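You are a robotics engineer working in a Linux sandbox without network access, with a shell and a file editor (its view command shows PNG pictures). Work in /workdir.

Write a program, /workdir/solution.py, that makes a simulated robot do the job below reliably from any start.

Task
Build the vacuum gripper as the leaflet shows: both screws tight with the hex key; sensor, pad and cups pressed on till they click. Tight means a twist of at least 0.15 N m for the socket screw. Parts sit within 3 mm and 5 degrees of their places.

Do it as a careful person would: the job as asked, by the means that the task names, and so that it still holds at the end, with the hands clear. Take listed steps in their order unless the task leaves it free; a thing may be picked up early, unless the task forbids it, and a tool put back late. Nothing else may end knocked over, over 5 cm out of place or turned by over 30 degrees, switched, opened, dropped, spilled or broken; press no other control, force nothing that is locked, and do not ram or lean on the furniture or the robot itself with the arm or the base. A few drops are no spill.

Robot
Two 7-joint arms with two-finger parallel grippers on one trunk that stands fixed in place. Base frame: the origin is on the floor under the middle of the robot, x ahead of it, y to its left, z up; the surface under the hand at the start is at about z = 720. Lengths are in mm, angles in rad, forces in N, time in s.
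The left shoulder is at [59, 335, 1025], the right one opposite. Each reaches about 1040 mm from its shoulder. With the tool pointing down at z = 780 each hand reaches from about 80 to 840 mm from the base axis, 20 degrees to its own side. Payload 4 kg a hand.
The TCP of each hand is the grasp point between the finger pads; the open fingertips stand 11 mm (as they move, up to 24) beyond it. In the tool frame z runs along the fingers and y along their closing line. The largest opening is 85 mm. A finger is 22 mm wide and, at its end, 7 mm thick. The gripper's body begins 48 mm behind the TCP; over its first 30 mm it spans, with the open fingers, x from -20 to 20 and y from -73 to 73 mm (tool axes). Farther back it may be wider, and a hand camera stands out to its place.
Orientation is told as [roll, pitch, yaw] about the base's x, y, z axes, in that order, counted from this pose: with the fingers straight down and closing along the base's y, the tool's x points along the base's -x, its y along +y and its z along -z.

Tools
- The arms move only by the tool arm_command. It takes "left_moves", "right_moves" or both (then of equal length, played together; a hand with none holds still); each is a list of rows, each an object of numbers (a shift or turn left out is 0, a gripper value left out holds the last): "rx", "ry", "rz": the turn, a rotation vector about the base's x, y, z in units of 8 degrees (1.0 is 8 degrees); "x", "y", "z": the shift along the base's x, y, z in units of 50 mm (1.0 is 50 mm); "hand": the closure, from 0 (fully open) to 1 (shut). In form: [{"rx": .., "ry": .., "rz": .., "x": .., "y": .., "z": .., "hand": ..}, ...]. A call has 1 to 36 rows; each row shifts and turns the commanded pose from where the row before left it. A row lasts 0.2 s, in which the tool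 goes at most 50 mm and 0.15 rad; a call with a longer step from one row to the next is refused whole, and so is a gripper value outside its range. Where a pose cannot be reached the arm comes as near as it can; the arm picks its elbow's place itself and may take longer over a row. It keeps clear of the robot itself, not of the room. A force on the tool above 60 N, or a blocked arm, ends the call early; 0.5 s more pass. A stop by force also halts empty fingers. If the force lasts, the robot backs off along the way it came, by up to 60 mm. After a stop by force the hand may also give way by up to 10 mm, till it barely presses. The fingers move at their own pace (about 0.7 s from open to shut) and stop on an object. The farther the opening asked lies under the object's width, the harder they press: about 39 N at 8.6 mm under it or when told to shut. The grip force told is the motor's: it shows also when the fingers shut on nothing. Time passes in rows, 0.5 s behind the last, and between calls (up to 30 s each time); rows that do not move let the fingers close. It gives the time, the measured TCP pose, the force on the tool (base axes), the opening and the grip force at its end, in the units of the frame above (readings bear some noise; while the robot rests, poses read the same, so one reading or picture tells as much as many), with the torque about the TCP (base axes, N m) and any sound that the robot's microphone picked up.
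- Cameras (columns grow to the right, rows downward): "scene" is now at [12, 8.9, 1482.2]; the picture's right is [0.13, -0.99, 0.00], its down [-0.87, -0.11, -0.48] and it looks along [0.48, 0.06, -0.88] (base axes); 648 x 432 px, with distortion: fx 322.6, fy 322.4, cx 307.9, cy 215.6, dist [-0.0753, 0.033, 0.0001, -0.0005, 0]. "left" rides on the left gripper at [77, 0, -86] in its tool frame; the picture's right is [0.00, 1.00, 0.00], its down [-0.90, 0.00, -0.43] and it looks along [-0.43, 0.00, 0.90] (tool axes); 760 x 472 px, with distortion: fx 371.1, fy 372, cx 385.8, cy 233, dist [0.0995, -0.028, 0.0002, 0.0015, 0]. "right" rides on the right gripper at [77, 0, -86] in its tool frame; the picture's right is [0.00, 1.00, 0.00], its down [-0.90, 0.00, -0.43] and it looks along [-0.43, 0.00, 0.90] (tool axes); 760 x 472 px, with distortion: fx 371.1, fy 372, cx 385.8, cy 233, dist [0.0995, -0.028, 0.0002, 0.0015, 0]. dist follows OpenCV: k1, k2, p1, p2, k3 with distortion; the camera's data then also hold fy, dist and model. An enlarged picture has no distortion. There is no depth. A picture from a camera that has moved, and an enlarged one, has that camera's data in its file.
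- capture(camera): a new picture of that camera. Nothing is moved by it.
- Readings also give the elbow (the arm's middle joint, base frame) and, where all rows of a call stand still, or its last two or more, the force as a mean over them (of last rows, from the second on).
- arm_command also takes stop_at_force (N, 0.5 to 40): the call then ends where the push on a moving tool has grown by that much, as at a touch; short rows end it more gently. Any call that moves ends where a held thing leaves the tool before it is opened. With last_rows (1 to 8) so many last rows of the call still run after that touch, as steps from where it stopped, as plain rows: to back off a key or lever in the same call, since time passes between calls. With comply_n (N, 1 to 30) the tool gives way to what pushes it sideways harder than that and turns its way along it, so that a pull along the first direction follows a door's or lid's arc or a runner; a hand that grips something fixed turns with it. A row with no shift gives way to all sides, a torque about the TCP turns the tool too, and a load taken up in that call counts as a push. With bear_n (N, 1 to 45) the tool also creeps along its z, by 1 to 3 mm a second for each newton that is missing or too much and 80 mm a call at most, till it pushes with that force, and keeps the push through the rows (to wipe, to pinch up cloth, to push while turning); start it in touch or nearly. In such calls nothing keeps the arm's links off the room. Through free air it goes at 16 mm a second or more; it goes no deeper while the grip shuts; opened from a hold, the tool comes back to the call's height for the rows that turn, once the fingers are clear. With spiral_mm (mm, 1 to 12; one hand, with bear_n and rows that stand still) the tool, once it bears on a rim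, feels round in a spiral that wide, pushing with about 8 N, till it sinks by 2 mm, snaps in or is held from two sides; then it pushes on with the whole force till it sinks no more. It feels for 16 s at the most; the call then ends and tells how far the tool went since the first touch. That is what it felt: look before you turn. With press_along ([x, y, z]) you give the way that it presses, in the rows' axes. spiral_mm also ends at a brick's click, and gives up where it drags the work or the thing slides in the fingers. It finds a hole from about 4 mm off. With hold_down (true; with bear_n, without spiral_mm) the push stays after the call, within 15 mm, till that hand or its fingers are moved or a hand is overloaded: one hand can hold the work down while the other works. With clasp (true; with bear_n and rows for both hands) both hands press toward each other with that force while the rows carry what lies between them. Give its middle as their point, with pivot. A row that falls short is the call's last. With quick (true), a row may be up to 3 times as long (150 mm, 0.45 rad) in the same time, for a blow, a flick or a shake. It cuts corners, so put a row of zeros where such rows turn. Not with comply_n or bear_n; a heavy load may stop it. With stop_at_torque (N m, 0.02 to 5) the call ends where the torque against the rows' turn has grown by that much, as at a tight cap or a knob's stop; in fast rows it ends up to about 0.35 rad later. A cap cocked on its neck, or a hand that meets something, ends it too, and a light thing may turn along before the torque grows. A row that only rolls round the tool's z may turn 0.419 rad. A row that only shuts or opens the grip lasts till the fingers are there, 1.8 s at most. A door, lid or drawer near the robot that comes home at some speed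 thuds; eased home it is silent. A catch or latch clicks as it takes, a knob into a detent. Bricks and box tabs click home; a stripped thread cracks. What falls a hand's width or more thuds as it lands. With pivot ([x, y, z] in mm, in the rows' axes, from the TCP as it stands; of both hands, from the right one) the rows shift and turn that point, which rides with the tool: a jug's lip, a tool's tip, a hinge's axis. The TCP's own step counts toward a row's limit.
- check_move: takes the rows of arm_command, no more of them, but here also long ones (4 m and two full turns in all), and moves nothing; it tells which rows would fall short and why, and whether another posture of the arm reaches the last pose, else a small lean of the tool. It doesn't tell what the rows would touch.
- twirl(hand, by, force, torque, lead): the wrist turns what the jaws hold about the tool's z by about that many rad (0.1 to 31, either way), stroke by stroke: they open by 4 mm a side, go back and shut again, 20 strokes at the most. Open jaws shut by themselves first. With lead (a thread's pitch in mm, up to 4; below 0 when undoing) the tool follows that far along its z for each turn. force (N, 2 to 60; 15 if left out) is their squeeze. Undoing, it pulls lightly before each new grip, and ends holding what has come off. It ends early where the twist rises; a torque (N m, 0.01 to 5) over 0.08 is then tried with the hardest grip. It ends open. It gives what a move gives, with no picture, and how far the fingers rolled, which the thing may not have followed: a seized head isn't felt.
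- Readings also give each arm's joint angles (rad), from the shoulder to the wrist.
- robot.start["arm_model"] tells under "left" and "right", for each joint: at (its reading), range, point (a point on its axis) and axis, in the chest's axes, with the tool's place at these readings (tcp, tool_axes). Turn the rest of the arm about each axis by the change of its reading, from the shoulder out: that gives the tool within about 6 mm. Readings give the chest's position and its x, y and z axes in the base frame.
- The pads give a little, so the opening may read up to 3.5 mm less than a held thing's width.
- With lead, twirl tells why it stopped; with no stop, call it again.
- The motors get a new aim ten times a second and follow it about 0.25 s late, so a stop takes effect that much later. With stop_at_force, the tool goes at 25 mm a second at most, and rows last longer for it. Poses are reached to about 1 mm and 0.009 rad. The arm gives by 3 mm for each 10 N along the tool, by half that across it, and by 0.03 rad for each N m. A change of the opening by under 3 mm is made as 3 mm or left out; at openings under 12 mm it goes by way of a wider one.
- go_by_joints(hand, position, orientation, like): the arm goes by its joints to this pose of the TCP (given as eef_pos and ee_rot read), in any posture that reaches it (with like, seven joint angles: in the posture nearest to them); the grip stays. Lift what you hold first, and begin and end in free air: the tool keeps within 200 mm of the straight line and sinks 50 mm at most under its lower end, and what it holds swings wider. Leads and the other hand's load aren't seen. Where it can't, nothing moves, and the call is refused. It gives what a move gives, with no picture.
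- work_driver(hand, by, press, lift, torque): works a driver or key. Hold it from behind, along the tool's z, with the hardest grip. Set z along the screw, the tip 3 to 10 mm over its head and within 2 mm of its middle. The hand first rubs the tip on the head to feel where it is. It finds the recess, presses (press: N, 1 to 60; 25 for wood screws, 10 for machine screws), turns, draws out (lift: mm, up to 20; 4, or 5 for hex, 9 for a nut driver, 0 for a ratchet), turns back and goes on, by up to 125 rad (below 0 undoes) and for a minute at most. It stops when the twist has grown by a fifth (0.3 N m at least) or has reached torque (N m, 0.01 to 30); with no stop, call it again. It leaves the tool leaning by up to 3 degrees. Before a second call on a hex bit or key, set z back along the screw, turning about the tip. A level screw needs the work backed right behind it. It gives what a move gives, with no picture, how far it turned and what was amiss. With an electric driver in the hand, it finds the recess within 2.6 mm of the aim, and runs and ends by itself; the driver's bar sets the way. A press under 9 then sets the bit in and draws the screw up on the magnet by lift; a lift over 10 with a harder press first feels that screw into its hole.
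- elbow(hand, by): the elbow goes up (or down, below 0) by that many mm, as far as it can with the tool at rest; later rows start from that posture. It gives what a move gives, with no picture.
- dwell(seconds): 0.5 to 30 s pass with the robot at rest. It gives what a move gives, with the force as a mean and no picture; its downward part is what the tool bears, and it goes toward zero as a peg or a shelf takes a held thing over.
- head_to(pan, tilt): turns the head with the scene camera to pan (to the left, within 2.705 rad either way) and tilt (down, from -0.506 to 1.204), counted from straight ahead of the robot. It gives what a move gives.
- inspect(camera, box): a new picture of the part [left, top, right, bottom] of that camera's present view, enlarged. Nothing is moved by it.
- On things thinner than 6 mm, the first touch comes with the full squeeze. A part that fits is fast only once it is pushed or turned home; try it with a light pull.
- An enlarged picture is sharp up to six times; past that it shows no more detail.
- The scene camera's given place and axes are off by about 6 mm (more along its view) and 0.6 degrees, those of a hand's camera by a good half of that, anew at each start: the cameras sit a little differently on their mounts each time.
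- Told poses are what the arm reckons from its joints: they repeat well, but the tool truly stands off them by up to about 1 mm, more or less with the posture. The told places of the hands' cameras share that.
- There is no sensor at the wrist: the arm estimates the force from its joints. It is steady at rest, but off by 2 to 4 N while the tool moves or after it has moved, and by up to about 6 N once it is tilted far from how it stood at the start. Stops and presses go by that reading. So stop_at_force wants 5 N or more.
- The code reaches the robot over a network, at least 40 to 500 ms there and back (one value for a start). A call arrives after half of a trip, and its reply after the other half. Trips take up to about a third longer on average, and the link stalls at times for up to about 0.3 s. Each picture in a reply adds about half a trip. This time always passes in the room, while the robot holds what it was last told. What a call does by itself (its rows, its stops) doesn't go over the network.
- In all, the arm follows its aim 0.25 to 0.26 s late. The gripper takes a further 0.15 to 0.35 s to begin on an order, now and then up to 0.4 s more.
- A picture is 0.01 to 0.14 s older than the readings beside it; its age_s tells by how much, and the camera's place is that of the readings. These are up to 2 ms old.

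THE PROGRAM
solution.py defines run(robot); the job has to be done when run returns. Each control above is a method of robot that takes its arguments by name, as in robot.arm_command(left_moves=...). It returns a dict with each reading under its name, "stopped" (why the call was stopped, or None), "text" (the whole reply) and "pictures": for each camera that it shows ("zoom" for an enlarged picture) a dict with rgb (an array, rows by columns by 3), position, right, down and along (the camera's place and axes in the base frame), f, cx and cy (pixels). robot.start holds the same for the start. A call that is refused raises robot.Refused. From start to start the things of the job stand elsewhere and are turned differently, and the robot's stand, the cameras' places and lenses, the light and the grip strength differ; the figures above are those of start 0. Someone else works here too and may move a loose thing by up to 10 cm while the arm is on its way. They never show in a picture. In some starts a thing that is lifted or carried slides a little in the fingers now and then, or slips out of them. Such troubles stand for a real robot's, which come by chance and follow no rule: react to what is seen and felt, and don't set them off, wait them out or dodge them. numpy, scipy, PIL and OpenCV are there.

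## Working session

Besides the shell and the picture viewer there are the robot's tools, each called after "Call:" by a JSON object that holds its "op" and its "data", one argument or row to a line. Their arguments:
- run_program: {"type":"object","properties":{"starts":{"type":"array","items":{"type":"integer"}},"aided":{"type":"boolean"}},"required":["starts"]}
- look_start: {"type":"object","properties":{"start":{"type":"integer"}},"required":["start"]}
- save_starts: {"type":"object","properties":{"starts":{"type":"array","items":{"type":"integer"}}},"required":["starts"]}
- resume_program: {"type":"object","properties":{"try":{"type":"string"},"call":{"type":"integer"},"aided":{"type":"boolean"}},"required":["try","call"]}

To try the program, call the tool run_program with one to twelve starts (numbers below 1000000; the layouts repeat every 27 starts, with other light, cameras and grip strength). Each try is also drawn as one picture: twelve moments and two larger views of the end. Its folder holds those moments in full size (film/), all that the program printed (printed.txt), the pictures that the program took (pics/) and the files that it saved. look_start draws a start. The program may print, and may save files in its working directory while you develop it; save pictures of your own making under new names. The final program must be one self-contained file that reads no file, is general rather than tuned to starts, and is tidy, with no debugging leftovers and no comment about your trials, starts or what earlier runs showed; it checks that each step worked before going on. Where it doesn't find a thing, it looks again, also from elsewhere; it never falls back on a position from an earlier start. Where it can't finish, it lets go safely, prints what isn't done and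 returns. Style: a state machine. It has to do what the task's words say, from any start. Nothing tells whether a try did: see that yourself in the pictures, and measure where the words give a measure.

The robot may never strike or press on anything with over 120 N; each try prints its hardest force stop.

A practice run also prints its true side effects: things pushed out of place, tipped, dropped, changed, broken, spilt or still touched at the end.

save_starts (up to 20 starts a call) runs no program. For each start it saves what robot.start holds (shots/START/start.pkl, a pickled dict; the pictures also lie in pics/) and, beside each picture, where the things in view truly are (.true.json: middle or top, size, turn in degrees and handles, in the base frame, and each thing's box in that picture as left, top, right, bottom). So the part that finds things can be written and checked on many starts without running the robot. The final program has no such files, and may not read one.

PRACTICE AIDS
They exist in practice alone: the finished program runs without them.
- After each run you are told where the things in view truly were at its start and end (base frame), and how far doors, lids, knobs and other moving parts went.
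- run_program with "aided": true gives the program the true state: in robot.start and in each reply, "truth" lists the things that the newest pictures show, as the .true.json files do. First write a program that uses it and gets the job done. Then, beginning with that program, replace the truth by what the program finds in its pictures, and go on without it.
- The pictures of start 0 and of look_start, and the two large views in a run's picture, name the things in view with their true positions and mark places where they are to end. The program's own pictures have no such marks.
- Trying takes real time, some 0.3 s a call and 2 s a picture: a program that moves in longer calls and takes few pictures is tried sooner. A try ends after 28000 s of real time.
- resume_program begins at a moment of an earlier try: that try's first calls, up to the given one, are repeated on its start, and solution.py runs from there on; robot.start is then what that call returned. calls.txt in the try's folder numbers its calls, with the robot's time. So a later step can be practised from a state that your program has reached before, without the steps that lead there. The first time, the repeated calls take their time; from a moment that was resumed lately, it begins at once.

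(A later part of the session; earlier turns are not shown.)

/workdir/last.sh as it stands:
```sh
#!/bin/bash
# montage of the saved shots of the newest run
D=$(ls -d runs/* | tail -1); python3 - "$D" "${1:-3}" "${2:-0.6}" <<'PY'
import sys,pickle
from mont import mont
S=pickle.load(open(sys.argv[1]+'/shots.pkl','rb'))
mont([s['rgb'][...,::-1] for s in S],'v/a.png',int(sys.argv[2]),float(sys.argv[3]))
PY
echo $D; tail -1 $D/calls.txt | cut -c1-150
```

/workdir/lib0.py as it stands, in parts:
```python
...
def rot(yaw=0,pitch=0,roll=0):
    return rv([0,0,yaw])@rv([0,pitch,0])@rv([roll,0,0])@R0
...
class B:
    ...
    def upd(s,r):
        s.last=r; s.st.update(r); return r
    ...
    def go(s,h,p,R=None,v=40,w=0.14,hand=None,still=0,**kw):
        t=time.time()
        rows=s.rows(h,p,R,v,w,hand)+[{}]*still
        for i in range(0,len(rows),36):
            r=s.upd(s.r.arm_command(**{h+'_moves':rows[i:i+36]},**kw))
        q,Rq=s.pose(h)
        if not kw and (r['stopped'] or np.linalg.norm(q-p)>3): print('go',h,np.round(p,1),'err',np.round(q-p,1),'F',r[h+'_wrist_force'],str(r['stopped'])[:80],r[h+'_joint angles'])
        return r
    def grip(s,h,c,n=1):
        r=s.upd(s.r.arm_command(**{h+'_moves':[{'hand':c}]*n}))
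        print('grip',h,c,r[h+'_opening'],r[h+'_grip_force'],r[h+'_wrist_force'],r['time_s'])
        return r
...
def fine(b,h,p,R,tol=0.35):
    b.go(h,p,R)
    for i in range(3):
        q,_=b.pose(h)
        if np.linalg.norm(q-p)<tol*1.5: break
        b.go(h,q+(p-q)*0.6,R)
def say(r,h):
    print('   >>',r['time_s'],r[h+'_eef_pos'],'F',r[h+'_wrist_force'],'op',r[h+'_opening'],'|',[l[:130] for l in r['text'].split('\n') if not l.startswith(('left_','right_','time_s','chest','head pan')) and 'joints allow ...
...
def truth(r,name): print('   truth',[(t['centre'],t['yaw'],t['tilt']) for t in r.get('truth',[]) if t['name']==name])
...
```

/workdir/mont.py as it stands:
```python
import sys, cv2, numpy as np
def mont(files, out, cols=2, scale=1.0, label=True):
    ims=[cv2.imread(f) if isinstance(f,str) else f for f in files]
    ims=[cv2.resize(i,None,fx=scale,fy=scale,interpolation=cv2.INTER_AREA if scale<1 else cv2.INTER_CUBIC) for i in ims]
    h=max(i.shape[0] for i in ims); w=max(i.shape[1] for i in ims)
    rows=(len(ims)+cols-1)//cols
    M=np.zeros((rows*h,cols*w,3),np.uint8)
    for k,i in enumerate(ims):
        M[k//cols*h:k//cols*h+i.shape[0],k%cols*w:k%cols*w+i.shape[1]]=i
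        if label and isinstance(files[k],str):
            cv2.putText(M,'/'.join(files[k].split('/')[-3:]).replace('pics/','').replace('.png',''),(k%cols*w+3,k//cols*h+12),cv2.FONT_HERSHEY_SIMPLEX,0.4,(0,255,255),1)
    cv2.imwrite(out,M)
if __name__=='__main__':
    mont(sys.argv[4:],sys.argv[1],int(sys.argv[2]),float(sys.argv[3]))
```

Call:
{"op": "resume_program", "data": {
  "try": "runs/010_start0",
  "call": 106,
  "aided": true
}}

```text
start 0: the program ran to its end; ended at 502 s after 139 calls; force stops 0; side effects: none; picture: runs/011_start0/film.png
truly, at the start (base frame, mm): flange gasket middle [588.0, -221.0, 736.0], turned -91.0 degrees; gripper plate middle [477.0, -8.0, 741.0], turned 65.0 degrees; stem spring middle [499.0, 257.0, 728.0], turned 112.0 degrees; guide collar middle [550.0, 173.0, 731.0], turned 105.0 degrees; stem spring middle [665.0, 169.0, 734.0], turned 101.0 degrees; guide collar middle [702.0, -39.0, 729.0], turned -108.0 degrees; stem spring middle [480.0, 126.0, 728.0], turned -118.0 degrees; guide collar middle [767.0, 6.0, 725.0], turned -18.0 degrees; stem spring middle [750.0, -45.0, 728.0], turned -100.0 degrees; guide collar middle [596.0, 125.0, 731.0], turned 41.0 degrees; lifting pad middle [666.0, 230.0, 739.0], turned -60.0 degrees; cell sensor middle [568.0, 305.0, 728.0], turned 64.0 degrees; socket screw middle [667.0, -264.0, 731.0], turned 57.0 degrees; socket screw middle [579.0, -389.0, 725.0], turned 104.0 degrees; suction cup middle [761.0, -107.0, 729.0], turned 57.0 degrees; suction cup middle [679.0, 324.0, 729.0], turned 121.0 degrees
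truly, at the end (base frame, mm): flange gasket middle [645.0, -30.0, 767.0], turned -90.0 degrees; gripper plate middle [645.0, -32.0, 790.0], turned -90.0 degrees; stem spring middle [595.0, 20.0, 785.0], turned 85.0 degrees; guide collar middle [550.0, 173.0, 731.0], turned 105.0 degrees; stem spring middle [665.0, 169.0, 734.0], turned 101.0 degrees; stem spring middle [480.0, 126.0, 728.0], turned -118.0 degrees; guide collar middle [767.0, 6.0, 725.0], turned -18.0 degrees; stem spring middle [750.0, -45.0, 728.0], turned -100.0 degrees; guide collar middle [593.0, -94.0, 729.0], turned -49.0 degrees; lifting pad middle [645.0, -30.0, 803.0], turned -89.0 degrees; cell sensor middle [646.0, -84.0, 783.0], turned -144.0 degrees; socket screw middle [667.0, -264.0, 731.0], turned 57.0 degrees; socket screw middle [624.0, -30.0, 770.0], turned 168.0 degrees; suction cup middle [761.0, -107.0, 729.0], turned 57.0 degrees; suction cup middle [595.0, 19.0, 814.0], turned 178.0 degrees; suction cup middle [658.0, 377.0, 729.0], turned 136.0 degrees
> 427.5 [645.7, -30.2, 826.7] F [-9.2, 6.4, 29.8] op 51.5 | ['heard: snap']
   >> 429.1 [648.8, -32.1, 815.8] F [-4.6, 4.4, 30.4] op 51.1 | []
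grip left 0.2941176470588235 60.5 0.2 [1.3, -1.1, 0.4] 431.2
go left [645.2 -30.6 884.7] err [ -4.    1.7 -25.2] F [1.6, -0.3, -0.4] None [0.585, 1.108, 0.126, 0.6, -0.112, 1.454, -0.005]
   truth [([645.0, -30.0, 803.0], -89.0, 0)]
grip left 1 13.3 38.5 [0.8, 0.6, -0.2] 440.6
   truth [([594.0, 19.0, 822.0], 84.0, 0), ([665.0, 169.0, 734.0], 101.0, 0), ([480.0, 126.0, 728.0], -118.0, 0), ([750.0, -45.0, 728.0], -100.0, 0)]
   >> 452.3 [595.6, 19.3, 812.1] F [-2.8, -1.3, 1.5] op 13.3 | []
grip left 0.7411764705882353 22.2 0.0 [0.7, -0.2, -0.1] 453.7
   truth [([595.0, 20.0, 785.0], 85.0, 0), ([665.0, 169.0, 734.0], 101.0, 0), ([480.0, 126.0, 728.0], -118.0, 0), ([750.0, -45.0, 728.0], -100.0, 0)]
grip left 1 17.9 38.7 [0.3, 0.1, 0.2] 464.1
go left [595.2  19.4 886.4] err [ 0.5 45.3 -7.6] F [0.9, 0.6, 1.0] stopped in row 7 (left hand): the held thing left the tool; the commanded pose i [0.567, 0.824, 0.223, 1.157, -0.171, 1.178, -0.401]
   truth [([550.0, 173.0, 731.0], 105.0, 0), ([702.0, -39.0, 729.0], -108.0, 36), ([767.0, 6.0, 725.0], -18.0, 0), ([593.0, -94.0, 729.0], -49.0, 38)]
   >> 473.0 [595.4, 19.3, 834.2] F [0.9, 0.9, 2.2] op 0.0 | ["stopped in row 5 (left hand): the force on the tool changed by as much as was asked; the commanded pose now lies on the row's line"]
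grip left 0.6941176470588235 26.1 0.0 [1.6, 0.0, 1.3] 474.5
   truth [([550.0, 173.0, 731.0], 105.0, 0), ([702.0, -39.0, 729.0], -108.0, 36), ([767.0, 6.0, 725.0], -18.0, 0), ([593.0, -94.0, 729.0], -49.0, 38)]
grip left 1 14.0 39.1 [1.8, 0.9, 1.2] 484.4
   truth [([761.0, -107.0, 729.0], 57.0, 0), ([596.0, 19.0, 822.0], -178.0, 0)]
   >> 492.1 [595.2, 18.9, 841.7] F [0.8, -0.6, 0.2] op 19.5 | ["stopped in row 4 (left hand): the force on the tool changed by as much as was asked; the commanded pose now lies on the row's line"]
   >> 493.8 [595.6, 18.5, 837.0] F [-2.3, 2.1, 7.1] op 20.3 | []
   >> 495.4 [595.9, 18.0, 834.7] F [-6.9, 4.8, 19.1] op 20.3 | []
   >> 497.1 [595.5, 18.7, 833.6] F [-11.4, 6.9, 29.8] op 20.3 | []
   >> 498.8 [596.6, 17.9, 829.4] F [-9.9, 7.2, 36.2] op 20.3 | []
grip left 0.6588235294117647 29.6 0.2 [2.0, 0.1, 1.2] 500.8
go left [595.2  19.4 892.2] err [ -2.5   1.2 -25.3] F [-0.1, -0.2, 1.2] None [0.548, 0.89, 0.058, 1.047, -0.049, 1.22, 0.003]
   truth [([761.0, -107.0, 729.0], 57.0, 0), ([595.0, 19.0, 814.0], 178.0, 0)]
```

```bash
cd /workdir; ./last.sh 4 0.5; cat $(ls -d runs/* | tail -1)/printed.txt | cut -c1-330 | head -28
```

```text
runs/011_start0
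245 502.2 s capture
   >> 317.9 [623.8, -30.8, 896.9] F [0.0, -3.0, -0.8] op 16.0 | ['turned: 3.351', 'stopped: the twist has grown']
['stopped', 'text', 'time_s', 'left_eef_pos', 'left_ee_rot', 'left_wrist_force']
   >> 329.8 [625.5, -450.4, 840.8] F [-1.7, -0.8, -1.8] op 16.0 | ["stopped in row 10 (right hand): the force on the tool changed by as much as was asked; the commanded pose now lies on the row's li"]
grip right 0.5764705882352941 35.9 0.1 [-2.4, -0.9, -3.2] 331.3
grip left 1 15.6 39.3 [-0.7, -1.7, 0.1] 345.2
grip left 0.6941176470588235 26.1 0.0 [1.9, 0.1, -0.5] 358.0
grip right 1 16.0 39.0 [-1.3, -0.8, -1.6] 370.8
   truth [([422.0, -105.0, 847.0], -67.0, 90)]
   truth [([645.0, -84.0, 796.0], -149.0, 1)]
   >> 385.8 [627.5, -92.8, 807.1] F [1.1, -1.9, 0.5] op 16.0 | ["stopped in row 6 (right hand): the force on the tool changed by as much as was asked; the commanded pose now lies on the row's lin"]
   >> 387.4 [627.9, -92.9, 806.7] F [-2.6, -4.0, 11.2] op 16.0 | []
   >> 389.1 [628.5, -93.1, 806.2] F [-5.0, -5.8, 20.5] op 16.0 | []
   >> 390.7 [628.3, -92.7, 804.5] F [-9.5, -6.9, 29.6] op 16.0 | []
   >> 392.4 [628.4, -92.8, 804.1] F [-13.6, -8.7, 40.2] op 16.0 | []
grip right 0.7176470588235294 24.2 0.0 [3.4, -5.0, -3.1] 394.5
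go right [630.6 -96.2 854.9] err [ -3.3   3.1 -26.6] F [-0.1, -1.7, -1.2] None [0.73, 0.878, 0.579, 2.152, 0.49, -0.899, -0.578]
   truth [([646.0, -83.0, 783.0], -144.0, 0)]
grip left 1 51.5 38.3 [2.0, -0.1, 0.9] 410.5
   truth [([644.0, -31.0, 813.0], -89.0, 0)]
   >> 422.5 [645.5, -30.7, 828.3] F [0.8, 0.6, 1.3] op 51.5 | ["stopped in row 5 (left hand): the force on the tool changed by as much as was asked; the commanded pose now lies on the row's line"]
   >> 424.2 [645.7, -30.6, 828.0] F [-3.2, 2.7, 12.5] op 51.5 | []
   >> 425.8 [645.8, -30.6, 827.9] F [-6.1, 4.5, 20.2] op 51.5 | []
   >> 427.5 [645.7, -30.2, 826.7] F [-9.2, 6.4, 29.8] op 51.5 | ['heard: snap']
   >> 429.1 [648.8, -32.1, 815.8] F [-4.6, 4.4, 30.4] op 51.1 | []
grip left 0.2941176470588235 60.5 0.2 [1.3, -1.1, 0.4] 431.2
go left [645.2 -30.6 884.7] err [ -4.    1.7 -25.2] F [1.6, -0.3, -0.4] None [0.585, 1.108, 0.126, 0.6, -0.112, 1.454, -0.005]
   truth [([645.0, -30.0, 803.0], -89.0, 0)]
grip left 1 13.3 38.5 [0.8, 0.6, -0.2] 440.6
```

View /workdir/v/a.png

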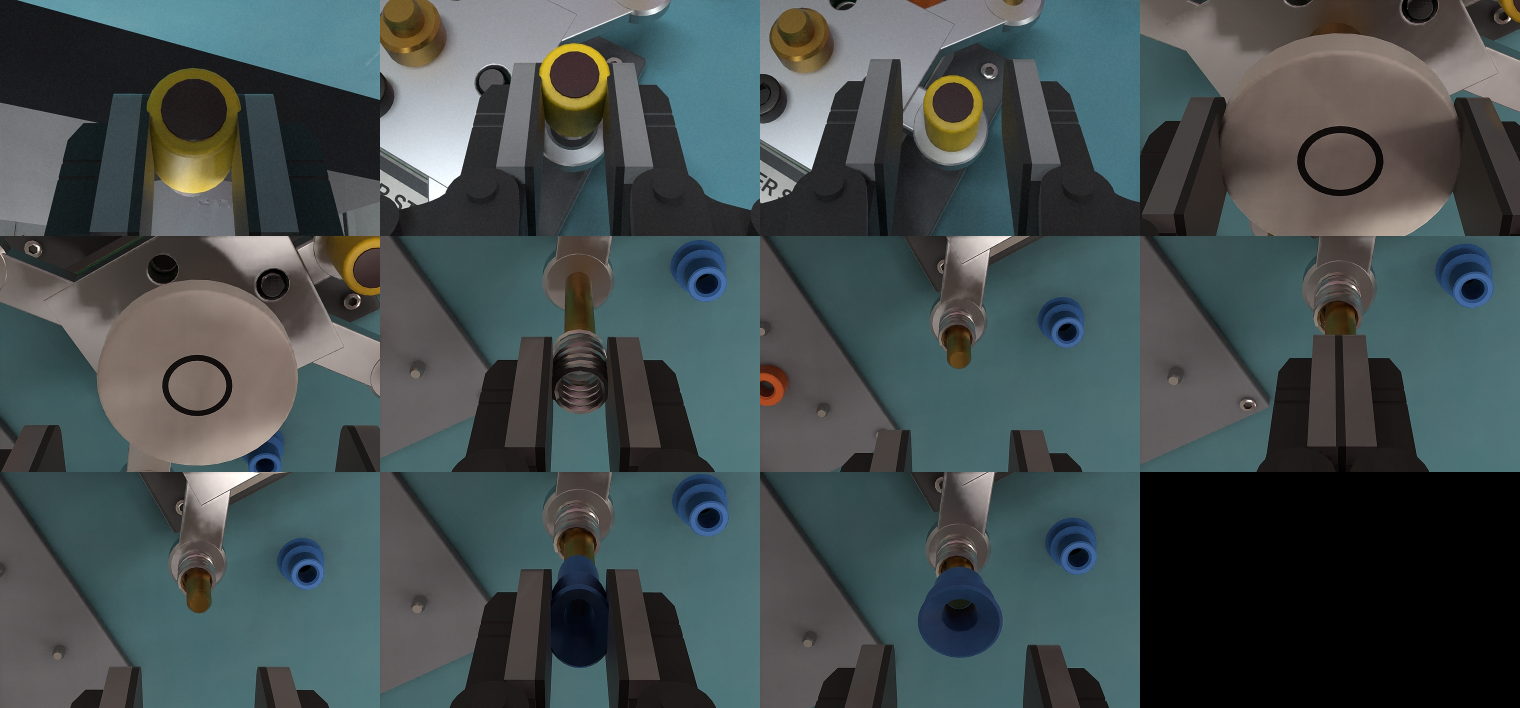

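```bash
cd /workdir
cat > solution.py <<'EOF'
import sys,os,time
sys.path.insert(0,'/workdir')
from lib0 import *
def run(robot):
    b=B(robot); h='left'
    b.upd(robot.arm_command(right_moves=[{}]))
    S=np.array([645.2,-30.6,720])
    def press(h,top,R,name):
        t=np.array(top)+Z*24.1
        b.go(h,t+Z*60,R,hand=1.0);b.go(h,t+Z*10,R,still=2); fine(b,h,t+Z*4,R)
        say(b.go(h,t-Z*5,R,v=2,stop_at_force=6),h)
        for i in range(8):
            F=np.array(b.st[h+'_wrist_force'])
            if F[2]>50: break
            d=np.array([0,0,-2.2])+np.array([F[0],F[1],0])*0.22
            r=b.upd(robot.arm_command(**{h+'_moves':[dict(x=d[0]/100,y=d[1]/100,z=d[2]/100)]*2})); say(r,h)
            if 'snap' in r['text']: break
        say(b.go(h,t+Z*40,R),h); b.go(h,t+Z*40,R)
        truth(robot.capture(camera='scene'),name)
    press('left',[595.2,19.4,823.5],rot(np.pi-0.5),'suction cup')
    b.go('left',[450,300,950],rot(np.pi))
    press('right',[645.2,-83.6,800],rot(np.pi+np.pi/2),'cell sensor')
    h='right'
    t=np.array([645.2,-83.6,800+24.1]); R=rot(np.pi*1.5)
    b.go(h,t+Z*3,R)
    say(b.upd(robot.arm_command(right_moves=[{}]*8,bear_n=45,press_along=[0,0,-1])),h)
    for i in range(2): say(b.upd(robot.arm_command(right_moves=[{}])),h)
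    for i in range(3): say(b.upd(robot.arm_command(right_moves=[{'z':0.1}])),h)
    b.go(h,t+Z*60,R)
EOF
```

```text
(no output)
```

Call:
{"op": "resume_program", "data": {
  "try": "runs/011_start0",
  "call": 245,
  "aided": true
}}

```text
start 0: the program ran to its end; ended at 552 s after 43 calls; force stops 0; side effects: none; picture: runs/012_start0/film.png
truly, at the start (base frame, mm): flange gasket middle [588.0, -221.0, 736.0], turned -91.0 degrees; gripper plate middle [477.0, -8.0, 741.0], turned 65.0 degrees; stem spring middle [499.0, 257.0, 728.0], turned 112.0 degrees; guide collar middle [550.0, 173.0, 731.0], turned 105.0 degrees; stem spring middle [665.0, 169.0, 734.0], turned 101.0 degrees; guide collar middle [702.0, -39.0, 729.0], turned -108.0 degrees; stem spring middle [480.0, 126.0, 728.0], turned -118.0 degrees; guide collar middle [767.0, 6.0, 725.0], turned -18.0 degrees; stem spring middle [750.0, -45.0, 728.0], turned -100.0 degrees; guide collar middle [596.0, 125.0, 731.0], turned 41.0 degrees; lifting pad middle [666.0, 230.0, 739.0], turned -60.0 degrees; cell sensor middle [568.0, 305.0, 728.0], turned 64.0 degrees; socket screw middle [667.0, -264.0, 731.0], turned 57.0 degrees; socket screw middle [579.0, -389.0, 725.0], turned 104.0 degrees; suction cup middle [761.0, -107.0, 729.0], turned 57.0 degrees; suction cup middle [679.0, 324.0, 729.0], turned 121.0 degrees
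truly, at the end (base frame, mm): flange gasket middle [645.0, -30.0, 767.0], turned -90.0 degrees; gripper plate middle [646.0, -32.0, 790.0], turned -90.0 degrees; stem spring middle [499.0, 259.0, 728.0], turned 112.0 degrees; guide collar middle [550.0, 173.0, 731.0], turned 105.0 degrees; stem spring middle [665.0, 169.0, 734.0], turned 101.0 degrees; guide collar middle [702.0, -39.0, 729.0], turned -108.0 degrees; stem spring middle [480.0, 126.0, 728.0], turned -118.0 degrees; guide collar middle [767.0, 6.0, 725.0], turned -18.0 degrees; stem spring middle [750.0, -45.0, 728.0], turned -100.0 degrees; guide collar middle [596.0, 125.0, 731.0], turned 41.0 degrees; lifting pad middle [646.0, -30.0, 803.0], turned -91.0 degrees; cell sensor middle [646.0, -83.0, 782.0], turned -162.0 degrees; socket screw middle [667.0, -264.0, 731.0], turned 57.0 degrees; socket screw middle [624.0, -30.0, 770.0], turned 167.0 degrees; suction cup middle [761.0, -107.0, 729.0], turned 57.0 degrees; suction cup middle [679.0, 324.0, 729.0], turned 121.0 degrees
   >> 510.6 [594.7, 19.4, 841.5] F [1.5, 0.2, 1.4] op 0.0 | []
   >> 511.7 [594.9, 19.1, 839.1] F [1.8, -0.2, 0.8] op 0.0 | []
   >> 512.7 [595.5, 19.1, 837.0] F [1.7, 0.7, 1.6] op 0.0 | []
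   >> 513.8 [595.1, 19.2, 834.9] F [2.1, 0.4, 1.7] op 0.0 | []
   >> 515.0 [596.5, 19.1, 834.0] F [0.4, -0.6, 2.6] op 0.0 | []
   >> 516.1 [596.5, 19.2, 833.9] F [-0.5, 0.1, 5.8] op 0.0 | []
   >> 517.1 [596.6, 19.2, 833.9] F [-0.1, 0.9, 7.0] op 0.0 | []
   >> 518.2 [596.6, 19.2, 833.9] F [-1.1, 1.3, 10.1] op 0.0 | []
   >> 519.2 [596.6, 19.2, 833.8] F [-2.3, 2.0, 13.0] op 0.0 | []
go left [595.2  19.4 887.6] err [-0.9 -0.1 -9.5] F [1.6, 0.2, -1.8] None [0.543, 0.873, 0.044, 1.047, -0.035, 1.223, -0.003]
   >> 520.3 [594.3, 19.3, 878.1] F [1.6, 0.2, -1.8] op 0.0 | []
   truth [([761.0, -107.0, 729.0], 57.0, 0), ([679.0, 324.0, 729.0], 121.0, 0)]
   >> 533.4 [645.4, -83.1, 824.2] F [0.7, -1.2, -1.3] op 0.0 | ["stopped in row 5 (right hand): the force on the tool changed by as much as was asked; the commanded pose now lies on the row's lin"]
   >> 534.5 [645.7, -83.6, 824.0] F [0.5, -0.9, 1.4] op 0.0 | []
   >> 535.5 [646.0, -83.5, 823.9] F [-0.4, -1.3, 4.4] op 0.0 | []
   >> 536.6 [645.9, -83.7, 823.9] F [-0.8, -1.2, 7.5] op 0.0 | []
   >> 537.6 [646.1, -83.6, 823.8] F [-2.4, -1.2, 11.5] op 0.0 | []
   >> 538.7 [646.3, -83.8, 823.8] F [-3.2, -1.4, 14.0] op 0.0 | []
   >> 539.8 [646.2, -83.9, 823.8] F [-2.9, -1.8, 16.5] op 0.0 | []
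   >> 540.8 [645.4, -83.9, 822.8] F [-4.2, -0.6, 18.2] op 0.0 | ['heard: snap']
go right [645.2 -83.6 864.1] err [ -2.1  -0.7 -14.8] F [0.5, -2.6, -1.3] None [0.644, 0.99, 0.607, 1.011, 2.621, -1.281, -1.682]
   >> 542.6 [643.1, -84.3, 849.3] F [0.5, -2.6, -1.3] op 0.0 | []
   truth [([645.0, -84.0, 782.0], -162.0, 0)]
   >> 547.0 [645.5, -83.3, 822.9] F [-18.5, -8.5, 45.6] op 0.0 | []
   >> 547.8 [645.6, -83.3, 822.9] F [-18.3, -8.7, 45.7] op 0.0 | []
   >> 548.7 [645.6, -83.3, 822.9] F [-18.3, -8.5, 45.6] op 0.0 | []
   >> 549.5 [645.8, -83.3, 822.9] F [-15.8, -7.8, 38.0] op 0.0 | []
   >> 550.4 [645.9, -83.3, 822.9] F [-13.2, -6.7, 31.3] op 0.0 | []
   >> 551.2 [645.9, -83.2, 822.9] F [-10.3, -5.5, 24.3] op 0.0 | []
go right [645.2 -83.6 884.1] err [ -0.8  -0.5 -18.4] F [-0.9, -2.0, -1.5] None [0.658, 0.979, 0.656, 0.993, 2.59, -1.319, -1.674]
```

```bash
cd /workdir; cat $(ls -d runs/* | tail -1)/printed.txt | cut -c1-130 | head -14
```

```text
   >> 510.6 [594.7, 19.4, 841.5] F [1.5, 0.2, 1.4] op 0.0 | []
   >> 511.7 [594.9, 19.1, 839.1] F [1.8, -0.2, 0.8] op 0.0 | []
   >> 512.7 [595.5, 19.1, 837.0] F [1.7, 0.7, 1.6] op 0.0 | []
   >> 513.8 [595.1, 19.2, 834.9] F [2.1, 0.4, 1.7] op 0.0 | []
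   >> 515.0 [596.5, 19.1, 834.0] F [0.4, -0.6, 2.6] op 0.0 | []
   >> 516.1 [596.5, 19.2, 833.9] F [-0.5, 0.1, 5.8] op 0.0 | []
   >> 517.1 [596.6, 19.2, 833.9] F [-0.1, 0.9, 7.0] op 0.0 | []
   >> 518.2 [596.6, 19.2, 833.9] F [-1.1, 1.3, 10.1] op 0.0 | []
   >> 519.2 [596.6, 19.2, 833.8] F [-2.3, 2.0, 13.0] op 0.0 | []
go left [595.2  19.4 887.6] err [-0.9 -0.1 -9.5] F [1.6, 0.2, -1.8] None [0.543, 0.873, 0.044, 1.047, -0.035, 1.223, -0.003]
   >> 520.3 [594.3, 19.3, 878.1] F [1.6, 0.2, -1.8] op 0.0 | []
   truth [([761.0, -107.0, 729.0], 57.0, 0), ([679.0, 324.0, 729.0], 121.0, 0)]
   >> 533.4 [645.4, -83.1, 824.2] F [0.7, -1.2, -1.3] op 0.0 | ["stopped in row 5 (right hand): the force on the tool changed by a
   >> 534.5 [645.7, -83.6, 824.0] F [0.5, -0.9, 1.4] op 0.0 | []
```

```bash
cd /workdir && ls && cat lib0.py && cat meas.py
```

```text
__pycache__
cal0.pkl
last.sh
lib0.py
m1.py
m2.py
m3.py
meas.py
mont.py
pics
runs
shots
solution.py
start0
v
import numpy as np, time, pickle
from scipy.spatial.transform import Rotation as Rot
R0=np.diag([-1.,1,-1])
def rv(v): return Rot.from_rotvec(v).as_matrix()
def rot(yaw=0,pitch=0,roll=0):
    return rv([0,0,yaw])@rv([0,pitch,0])@rv([roll,0,0])@R0
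def split(R,lo=-0.7):
    z=R[:,2]; ax=np.cross([0,0,-1.],z); s=np.linalg.norm(ax)
    sw=ax/s*np.arctan2(s,-z[2]) if s>1e-9 else np.zeros(3)
    T=rv(-sw)@R@R0
    return sw,(np.arctan2(T[1,0],T[0,0])-lo)%(2*np.pi)+lo
class B:
    def __init__(s,robot):
        s.r=robot; s.last=robot.start; s.st=dict(robot.start); s.shots=[]
    def upd(s,r):
        s.last=r; s.st.update(r); return r
    def pose(s,h):
        return np.array(s.st[h+'_eef_pos']), Rot.from_euler('xyz',s.st[h+'_ee_rot']).as_matrix()@R0
    def rows(s,h,p,R,v=40,w=0.13,hand=None):
        p0,Rc=s.pose(h)
        if R is None: R=Rc
        d=np.array(p)-p0; lo=-0.7 if h=='left' else -5.58; s0,t0=split(Rc,lo); s1,t1=split(R,lo)
        n=int(max(1,np.ceil(np.linalg.norm(d)/v),np.ceil(np.hypot(np.linalg.norm(s1-s0),t1-t0)*1.1/w)))
        rows=[]
        for i in range(1,n+1):
            Rn=rv(s0+(s1-s0)*i/n)@rot(t0+(t1-t0)*i/n)
            r=Rot.from_matrix(Rn@Rc.T).as_rotvec(); Rc=Rn
            row={k:float(x) for k,x in zip(('x','y','z','rx','ry','rz'),[*(d/n/50),*(r/np.radians(8))])}
            if hand is not None: row['hand']=hand
            rows.append(row)
        return rows
    def go(s,h,p,R=None,v=40,w=0.14,hand=None,still=0,**kw):
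        t=time.time()
        rows=s.rows(h,p,R,v,w,hand)+[{}]*still
        for i in range(0,len(rows),36):
            r=s.upd(s.r.arm_command(**{h+'_moves':rows[i:i+36]},**kw))
        q,Rq=s.pose(h)
        if not kw and (r['stopped'] or np.linalg.norm(q-p)>3): print('go',h,np.round(p,1),'err',np.round(q-p,1),'F',r[h+'_wrist_force'],str(r['stopped'])[:80],r[h+'_joint angles'])
        return r
    def grip(s,h,c,n=1):
        r=s.upd(s.r.arm_command(**{h+'_moves':[{'hand':c}]*n}))
        print('grip',h,c,r[h+'_opening'],r[h+'_grip_force'],r[h+'_wrist_force'],r['time_s'])
        return r
    def zoom(s,h,mag,c=None,tag=''):
        w,hh=760/mag/2,472/mag/2
        cx,cy=(385,233) if c is None else c
        r=s.r.inspect(camera=h,box=[int(cx-w),int(cy-hh),int(cx+w),int(cy+hh)]) if mag>1 else s.r.capture(camera=h)
        p=dict(list(r['pictures'].values())[0]); p.update(hand=h,tag=tag,st={k:v for k,v in s.st.items() if k not in('pictures','arm_model','text')})
        s.shots.append(p); return p
    def save(s): pickle.dump(s.shots,open('shots.pkl','wb'))
CAM=np.array([77.,0,-86]); AL=np.array([-0.43,0,0.9]); AL/=np.linalg.norm(AL)
def viewpose(target,yaw,pitch,dist):
    R=rot(yaw,pitch)
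    return np.array(target)-R@(CAM+AL*dist),R
def ext(w): return 11+np.sqrt(57.15**2-(w/2-5.7)**2)-43.7
def op(w): return float(np.clip(1-w/85,0,1))
def fine(b,h,p,R,tol=0.35):
    b.go(h,p,R)
    for i in range(3):
        q,_=b.pose(h)
        if np.linalg.norm(q-p)<tol*1.5: break
        b.go(h,q+(p-q)*0.6,R)
def say(r,h):
    print('   >>',r['time_s'],r[h+'_eef_pos'],'F',r[h+'_wrist_force'],'op',r[h+'_opening'],'|',[l[:130] for l in r['text'].split('\n') if not l.startswith(('left_','right_','time_s','chest','head pan')) and 'joints allow' not in l])
def say0(r,h):
    print('   >>',r['time_s'],r[h+'_eef_pos'],r[h+'_ee_rot'],'F',r[h+'_wrist_force'],'T',r[h+'_wrist_torque'],'op',r[h+'_opening'],r[h+'_grip_force'],'|',r['stopped'],'|',[l for l in r['text'].split('\n') if not l.startswith(('left_','right_','time_s','chest','head pan')) and 'joints allow' not in l])
def truth(r,name): print('   truth',[(t['centre'],t['yaw'],t['tilt']) for t in r.get('truth',[]) if t['name']==name])
def pix(b,h,P):
    p,R=b.pose(h); c=(np.array(P)-p)@R-CAM; d=np.array([-0.902,0,-0.432])
    return 385.8+371*c[1]/(c@AL),233+371*(c@d)/(c@AL)
Z=np.array([0,0,1.])
import numpy as np, cv2, pickle
from scipy.spatial.transform import Rotation as Rot
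from scipy.optimize import least_squares
def rv(v): return Rot.from_rotvec(v).as_matrix()
class View:
    def __init__(s,p,cal=np.zeros(6)):
        s.p=p; rgb=p['rgb']; s.f=p['f']; s.c=np.array([p['cx'],p['cy']])
        if 'dist' in p:
            K=np.array([[p['f'],0,p['cx']],[0,p['fy'],p['cy']],[0,0,1]]); K2=K.copy(); K2[1,1]=p['f']
            rgb=cv2.undistort(rgb,K,np.array(p['dist']),None,K2)
        s.rgb=rgb; s.pos0=np.array(p['position']); s.R0=np.array([p['right'],p['down'],p['along']]).T
        s.log=cv2.GaussianBlur(np.sqrt(rgb.astype(np.float32)+4),(0,0),0.8)
        s.set(cal)
    def set(s,cal):
        s.pos=s.pos0+s.R0@cal[:3]; s.R=s.R0@rv(cal[3:]/200)
    def project(s,P):
        c=(np.asarray(P)-s.pos)@s.R
        return c[...,:2]/c[...,2:]*s.f+s.c
    def rays(s,uv):
        uv=np.asarray(uv,float); d=np.concatenate([(uv-s.c)/s.f,np.ones(uv.shape[:-1]+(1,))],-1)@s.R.T
        return d/np.linalg.norm(d,axis=-1,keepdims=True)
    def on(s,uv,z):
        d=s.rays(uv); return s.pos+d*((z-s.pos[2])/d[...,2:])
    def rect(s,c,half,z,res,yaw=0):
        g=np.arange(-half,half,res); a,b=np.meshgrid(-g,-g,indexing='ij')
        P=np.stack([a,b,0*a],-1)@rv([0,0,yaw]).T+[c[0],c[1],z]
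        uv=s.project(P).astype(np.float32)
        return cv2.remap(s.rgb,uv[...,0],uv[...,1],cv2.INTER_LINEAR)
def sift_ba(views):
    sift=cv2.SIFT_create(contrastThreshold=0.01); ks=[sift.detectAndCompute(cv2.cvtColor(v.rgb,cv2.COLOR_RGB2GRAY),None) for v in views]
    pairs=[]
    for i in range(len(views)):
        for j in range(i):
            m=[a for a,b in cv2.BFMatcher().knnMatch(ks[i][1],ks[j][1],k=2) if a.distance<0.75*b.distance]
            if not m: continue
            a=np.array([ks[i][0][x.queryIdx].pt for x in m]); b=np.array([ks[j][0][x.trainIdx].pt for x in m])
            ok=np.linalg.norm(views[i].on(a,735)-views[j].on(b,735),axis=1)<45
            pairs.append((i,j,a[ok],b[ok]))
    return pairs

def circle(x,y,z,r,n=None):
    n=n or max(12,int(r*4)); a=np.arange(n)*2*np.pi/n
    return np.stack([x+r*np.cos(a),y+r*np.sin(a),0*a+z],1), np.stack([-np.sin(a),np.cos(a),0*a],1)
def seg(a,b,n=12):
    a,b=np.array(a,float),np.array(b,float); t=np.linspace(0.06,0.94,n)[:,None]
    return a+(b-a)*t, np.tile((b-a)/np.linalg.norm(b-a),(n,1))
def rect(x,y,z,hx,hy,n=16):
    c=[(x-hx,y-hy,z),(x+hx,y-hy,z),(x+hx,y+hy,z),(x-hx,y+hy,z)]
    return join([seg(c[i],c[(i+1)%4],n) for i in range(4)])
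def limbs(x,y,z0,z1,r,eye,n=8):
    d=np.array([eye[0]-x,eye[1]-y]); L=np.linalg.norm(d); a=np.arctan2(d[1],d[0]); b=np.arccos(min(1,r/L))
    return join([seg((x+r*np.cos(t),y+r*np.sin(t),z0),(x+r*np.cos(t),y+r*np.sin(t),z1),n) for t in (a-b,a+b)])
def join(l): return np.concatenate([p for p,_ in l]),np.concatenate([t for _,t in l])
def search(v,P,T,rng):
    uv=v.project(P); t=v.project(P+T*0.1)-uv; t/=np.linalg.norm(t,axis=1,keepdims=True)+1e-9; n=np.stack([-t[:,1],t[:,0]],1)
    k=np.arange(-np.ceil(rng)-2,np.ceil(rng)+2.1,0.5)
    prof=0
    for o in (-1.5,0,1.5):
        q=(uv[:,None]+n[:,None]*k[None,:,None]+t[:,None]*o).astype(np.float32)
        prof=prof+cv2.remap(v.log,q[...,0],q[...,1],cv2.INTER_LINEAR,borderMode=cv2.BORDER_REPLICATE)/3
    g=np.linalg.norm(prof[:,2:]-prof[:,:-2],axis=2); k=k[1:-1]
    w=g*np.exp(-0.5*(k/rng)**2); w[:,1:-1]*=(g[:,1:-1]>=g[:,2:])&(g[:,1:-1]>=g[:,:-2]); w[:,[0,-1]]=0
    i=np.clip(w.argmax(1),1,len(k)-2); r=np.arange(len(i)); a,b,c=g[r,i-1],g[r,i],g[r,i+1]
    off=k[i]+0.5*np.clip(0.5*(a-c)/(a-2*b+c-1e-9),-1,1)
    ok=(w[r,i]>0.15)&(uv>3).all(1)&(uv<np.array(v.rgb.shape[1::-1])-4).all(1)
    return uv+n*off[:,None],n,ok
def fit(views,model,g,free,cal,ranges,freecal=True):
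    g=dict(g); cal={k:np.array(v,float) for k,v in cal.items()}; hands=sorted({v.p['hand'] for v in views}) if freecal else []
    def pts(g,v):
        R=rv([0,0,g['yaw']])@rv([g.get('rx',0),g.get('ry',0),0]); o=np.array([g['x'],g['y'],g['z']])
        P,T=model(g,(v.pos-o)@R); return P@R.T+o,T@R.T
    def unpack(x):
        g.update(zip(free,x))
        for i,h in enumerate(hands): cal[h]=x[len(free)+6*i:len(free)+6*i+6].copy()
        for v in views: v.set(cal[v.p['hand']])
    x=np.concatenate([[g[k] for k in free]]+[cal[h] for h in hands])
    x00=x.copy()
    for rng in ranges:
        unpack(x); M=[search(v,*pts(g,v),rng) for v in views]
        def res(x,split=False):
            unpack(x); r=[((v.project(pts(g,v)[0])-q)*n).sum(1)[ok] for v,(q,n,ok) in zip(views,M)]
            return r if split else np.concatenate(r+[x[len(free):]*0.1,(x[:len(free)]-x00[:len(free)])*0.2])
        x=least_squares(res,x,loss='cauchy',f_scale=max(0.7,rng/4),max_nfev=8,x_scale='jac').x
    print('median px per view',[round(float(np.median(abs(r))),2) for r in res(x,True)])
    print({k:round(float(g[k]),3) for k in free},{h:np.round(cal[h],2) for h in hands})
    ims=[]
    for v in views:
        im=v.rgb[...,::-1].copy()
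        for u in v.project(pts(g,v)[0]): cv2.circle(im,(int(u[0]*16),int(u[1]*16)),14,(0,255,255),-1,cv2.LINE_AA,4)
        ims.append(im)
    return g,cal,ims
```

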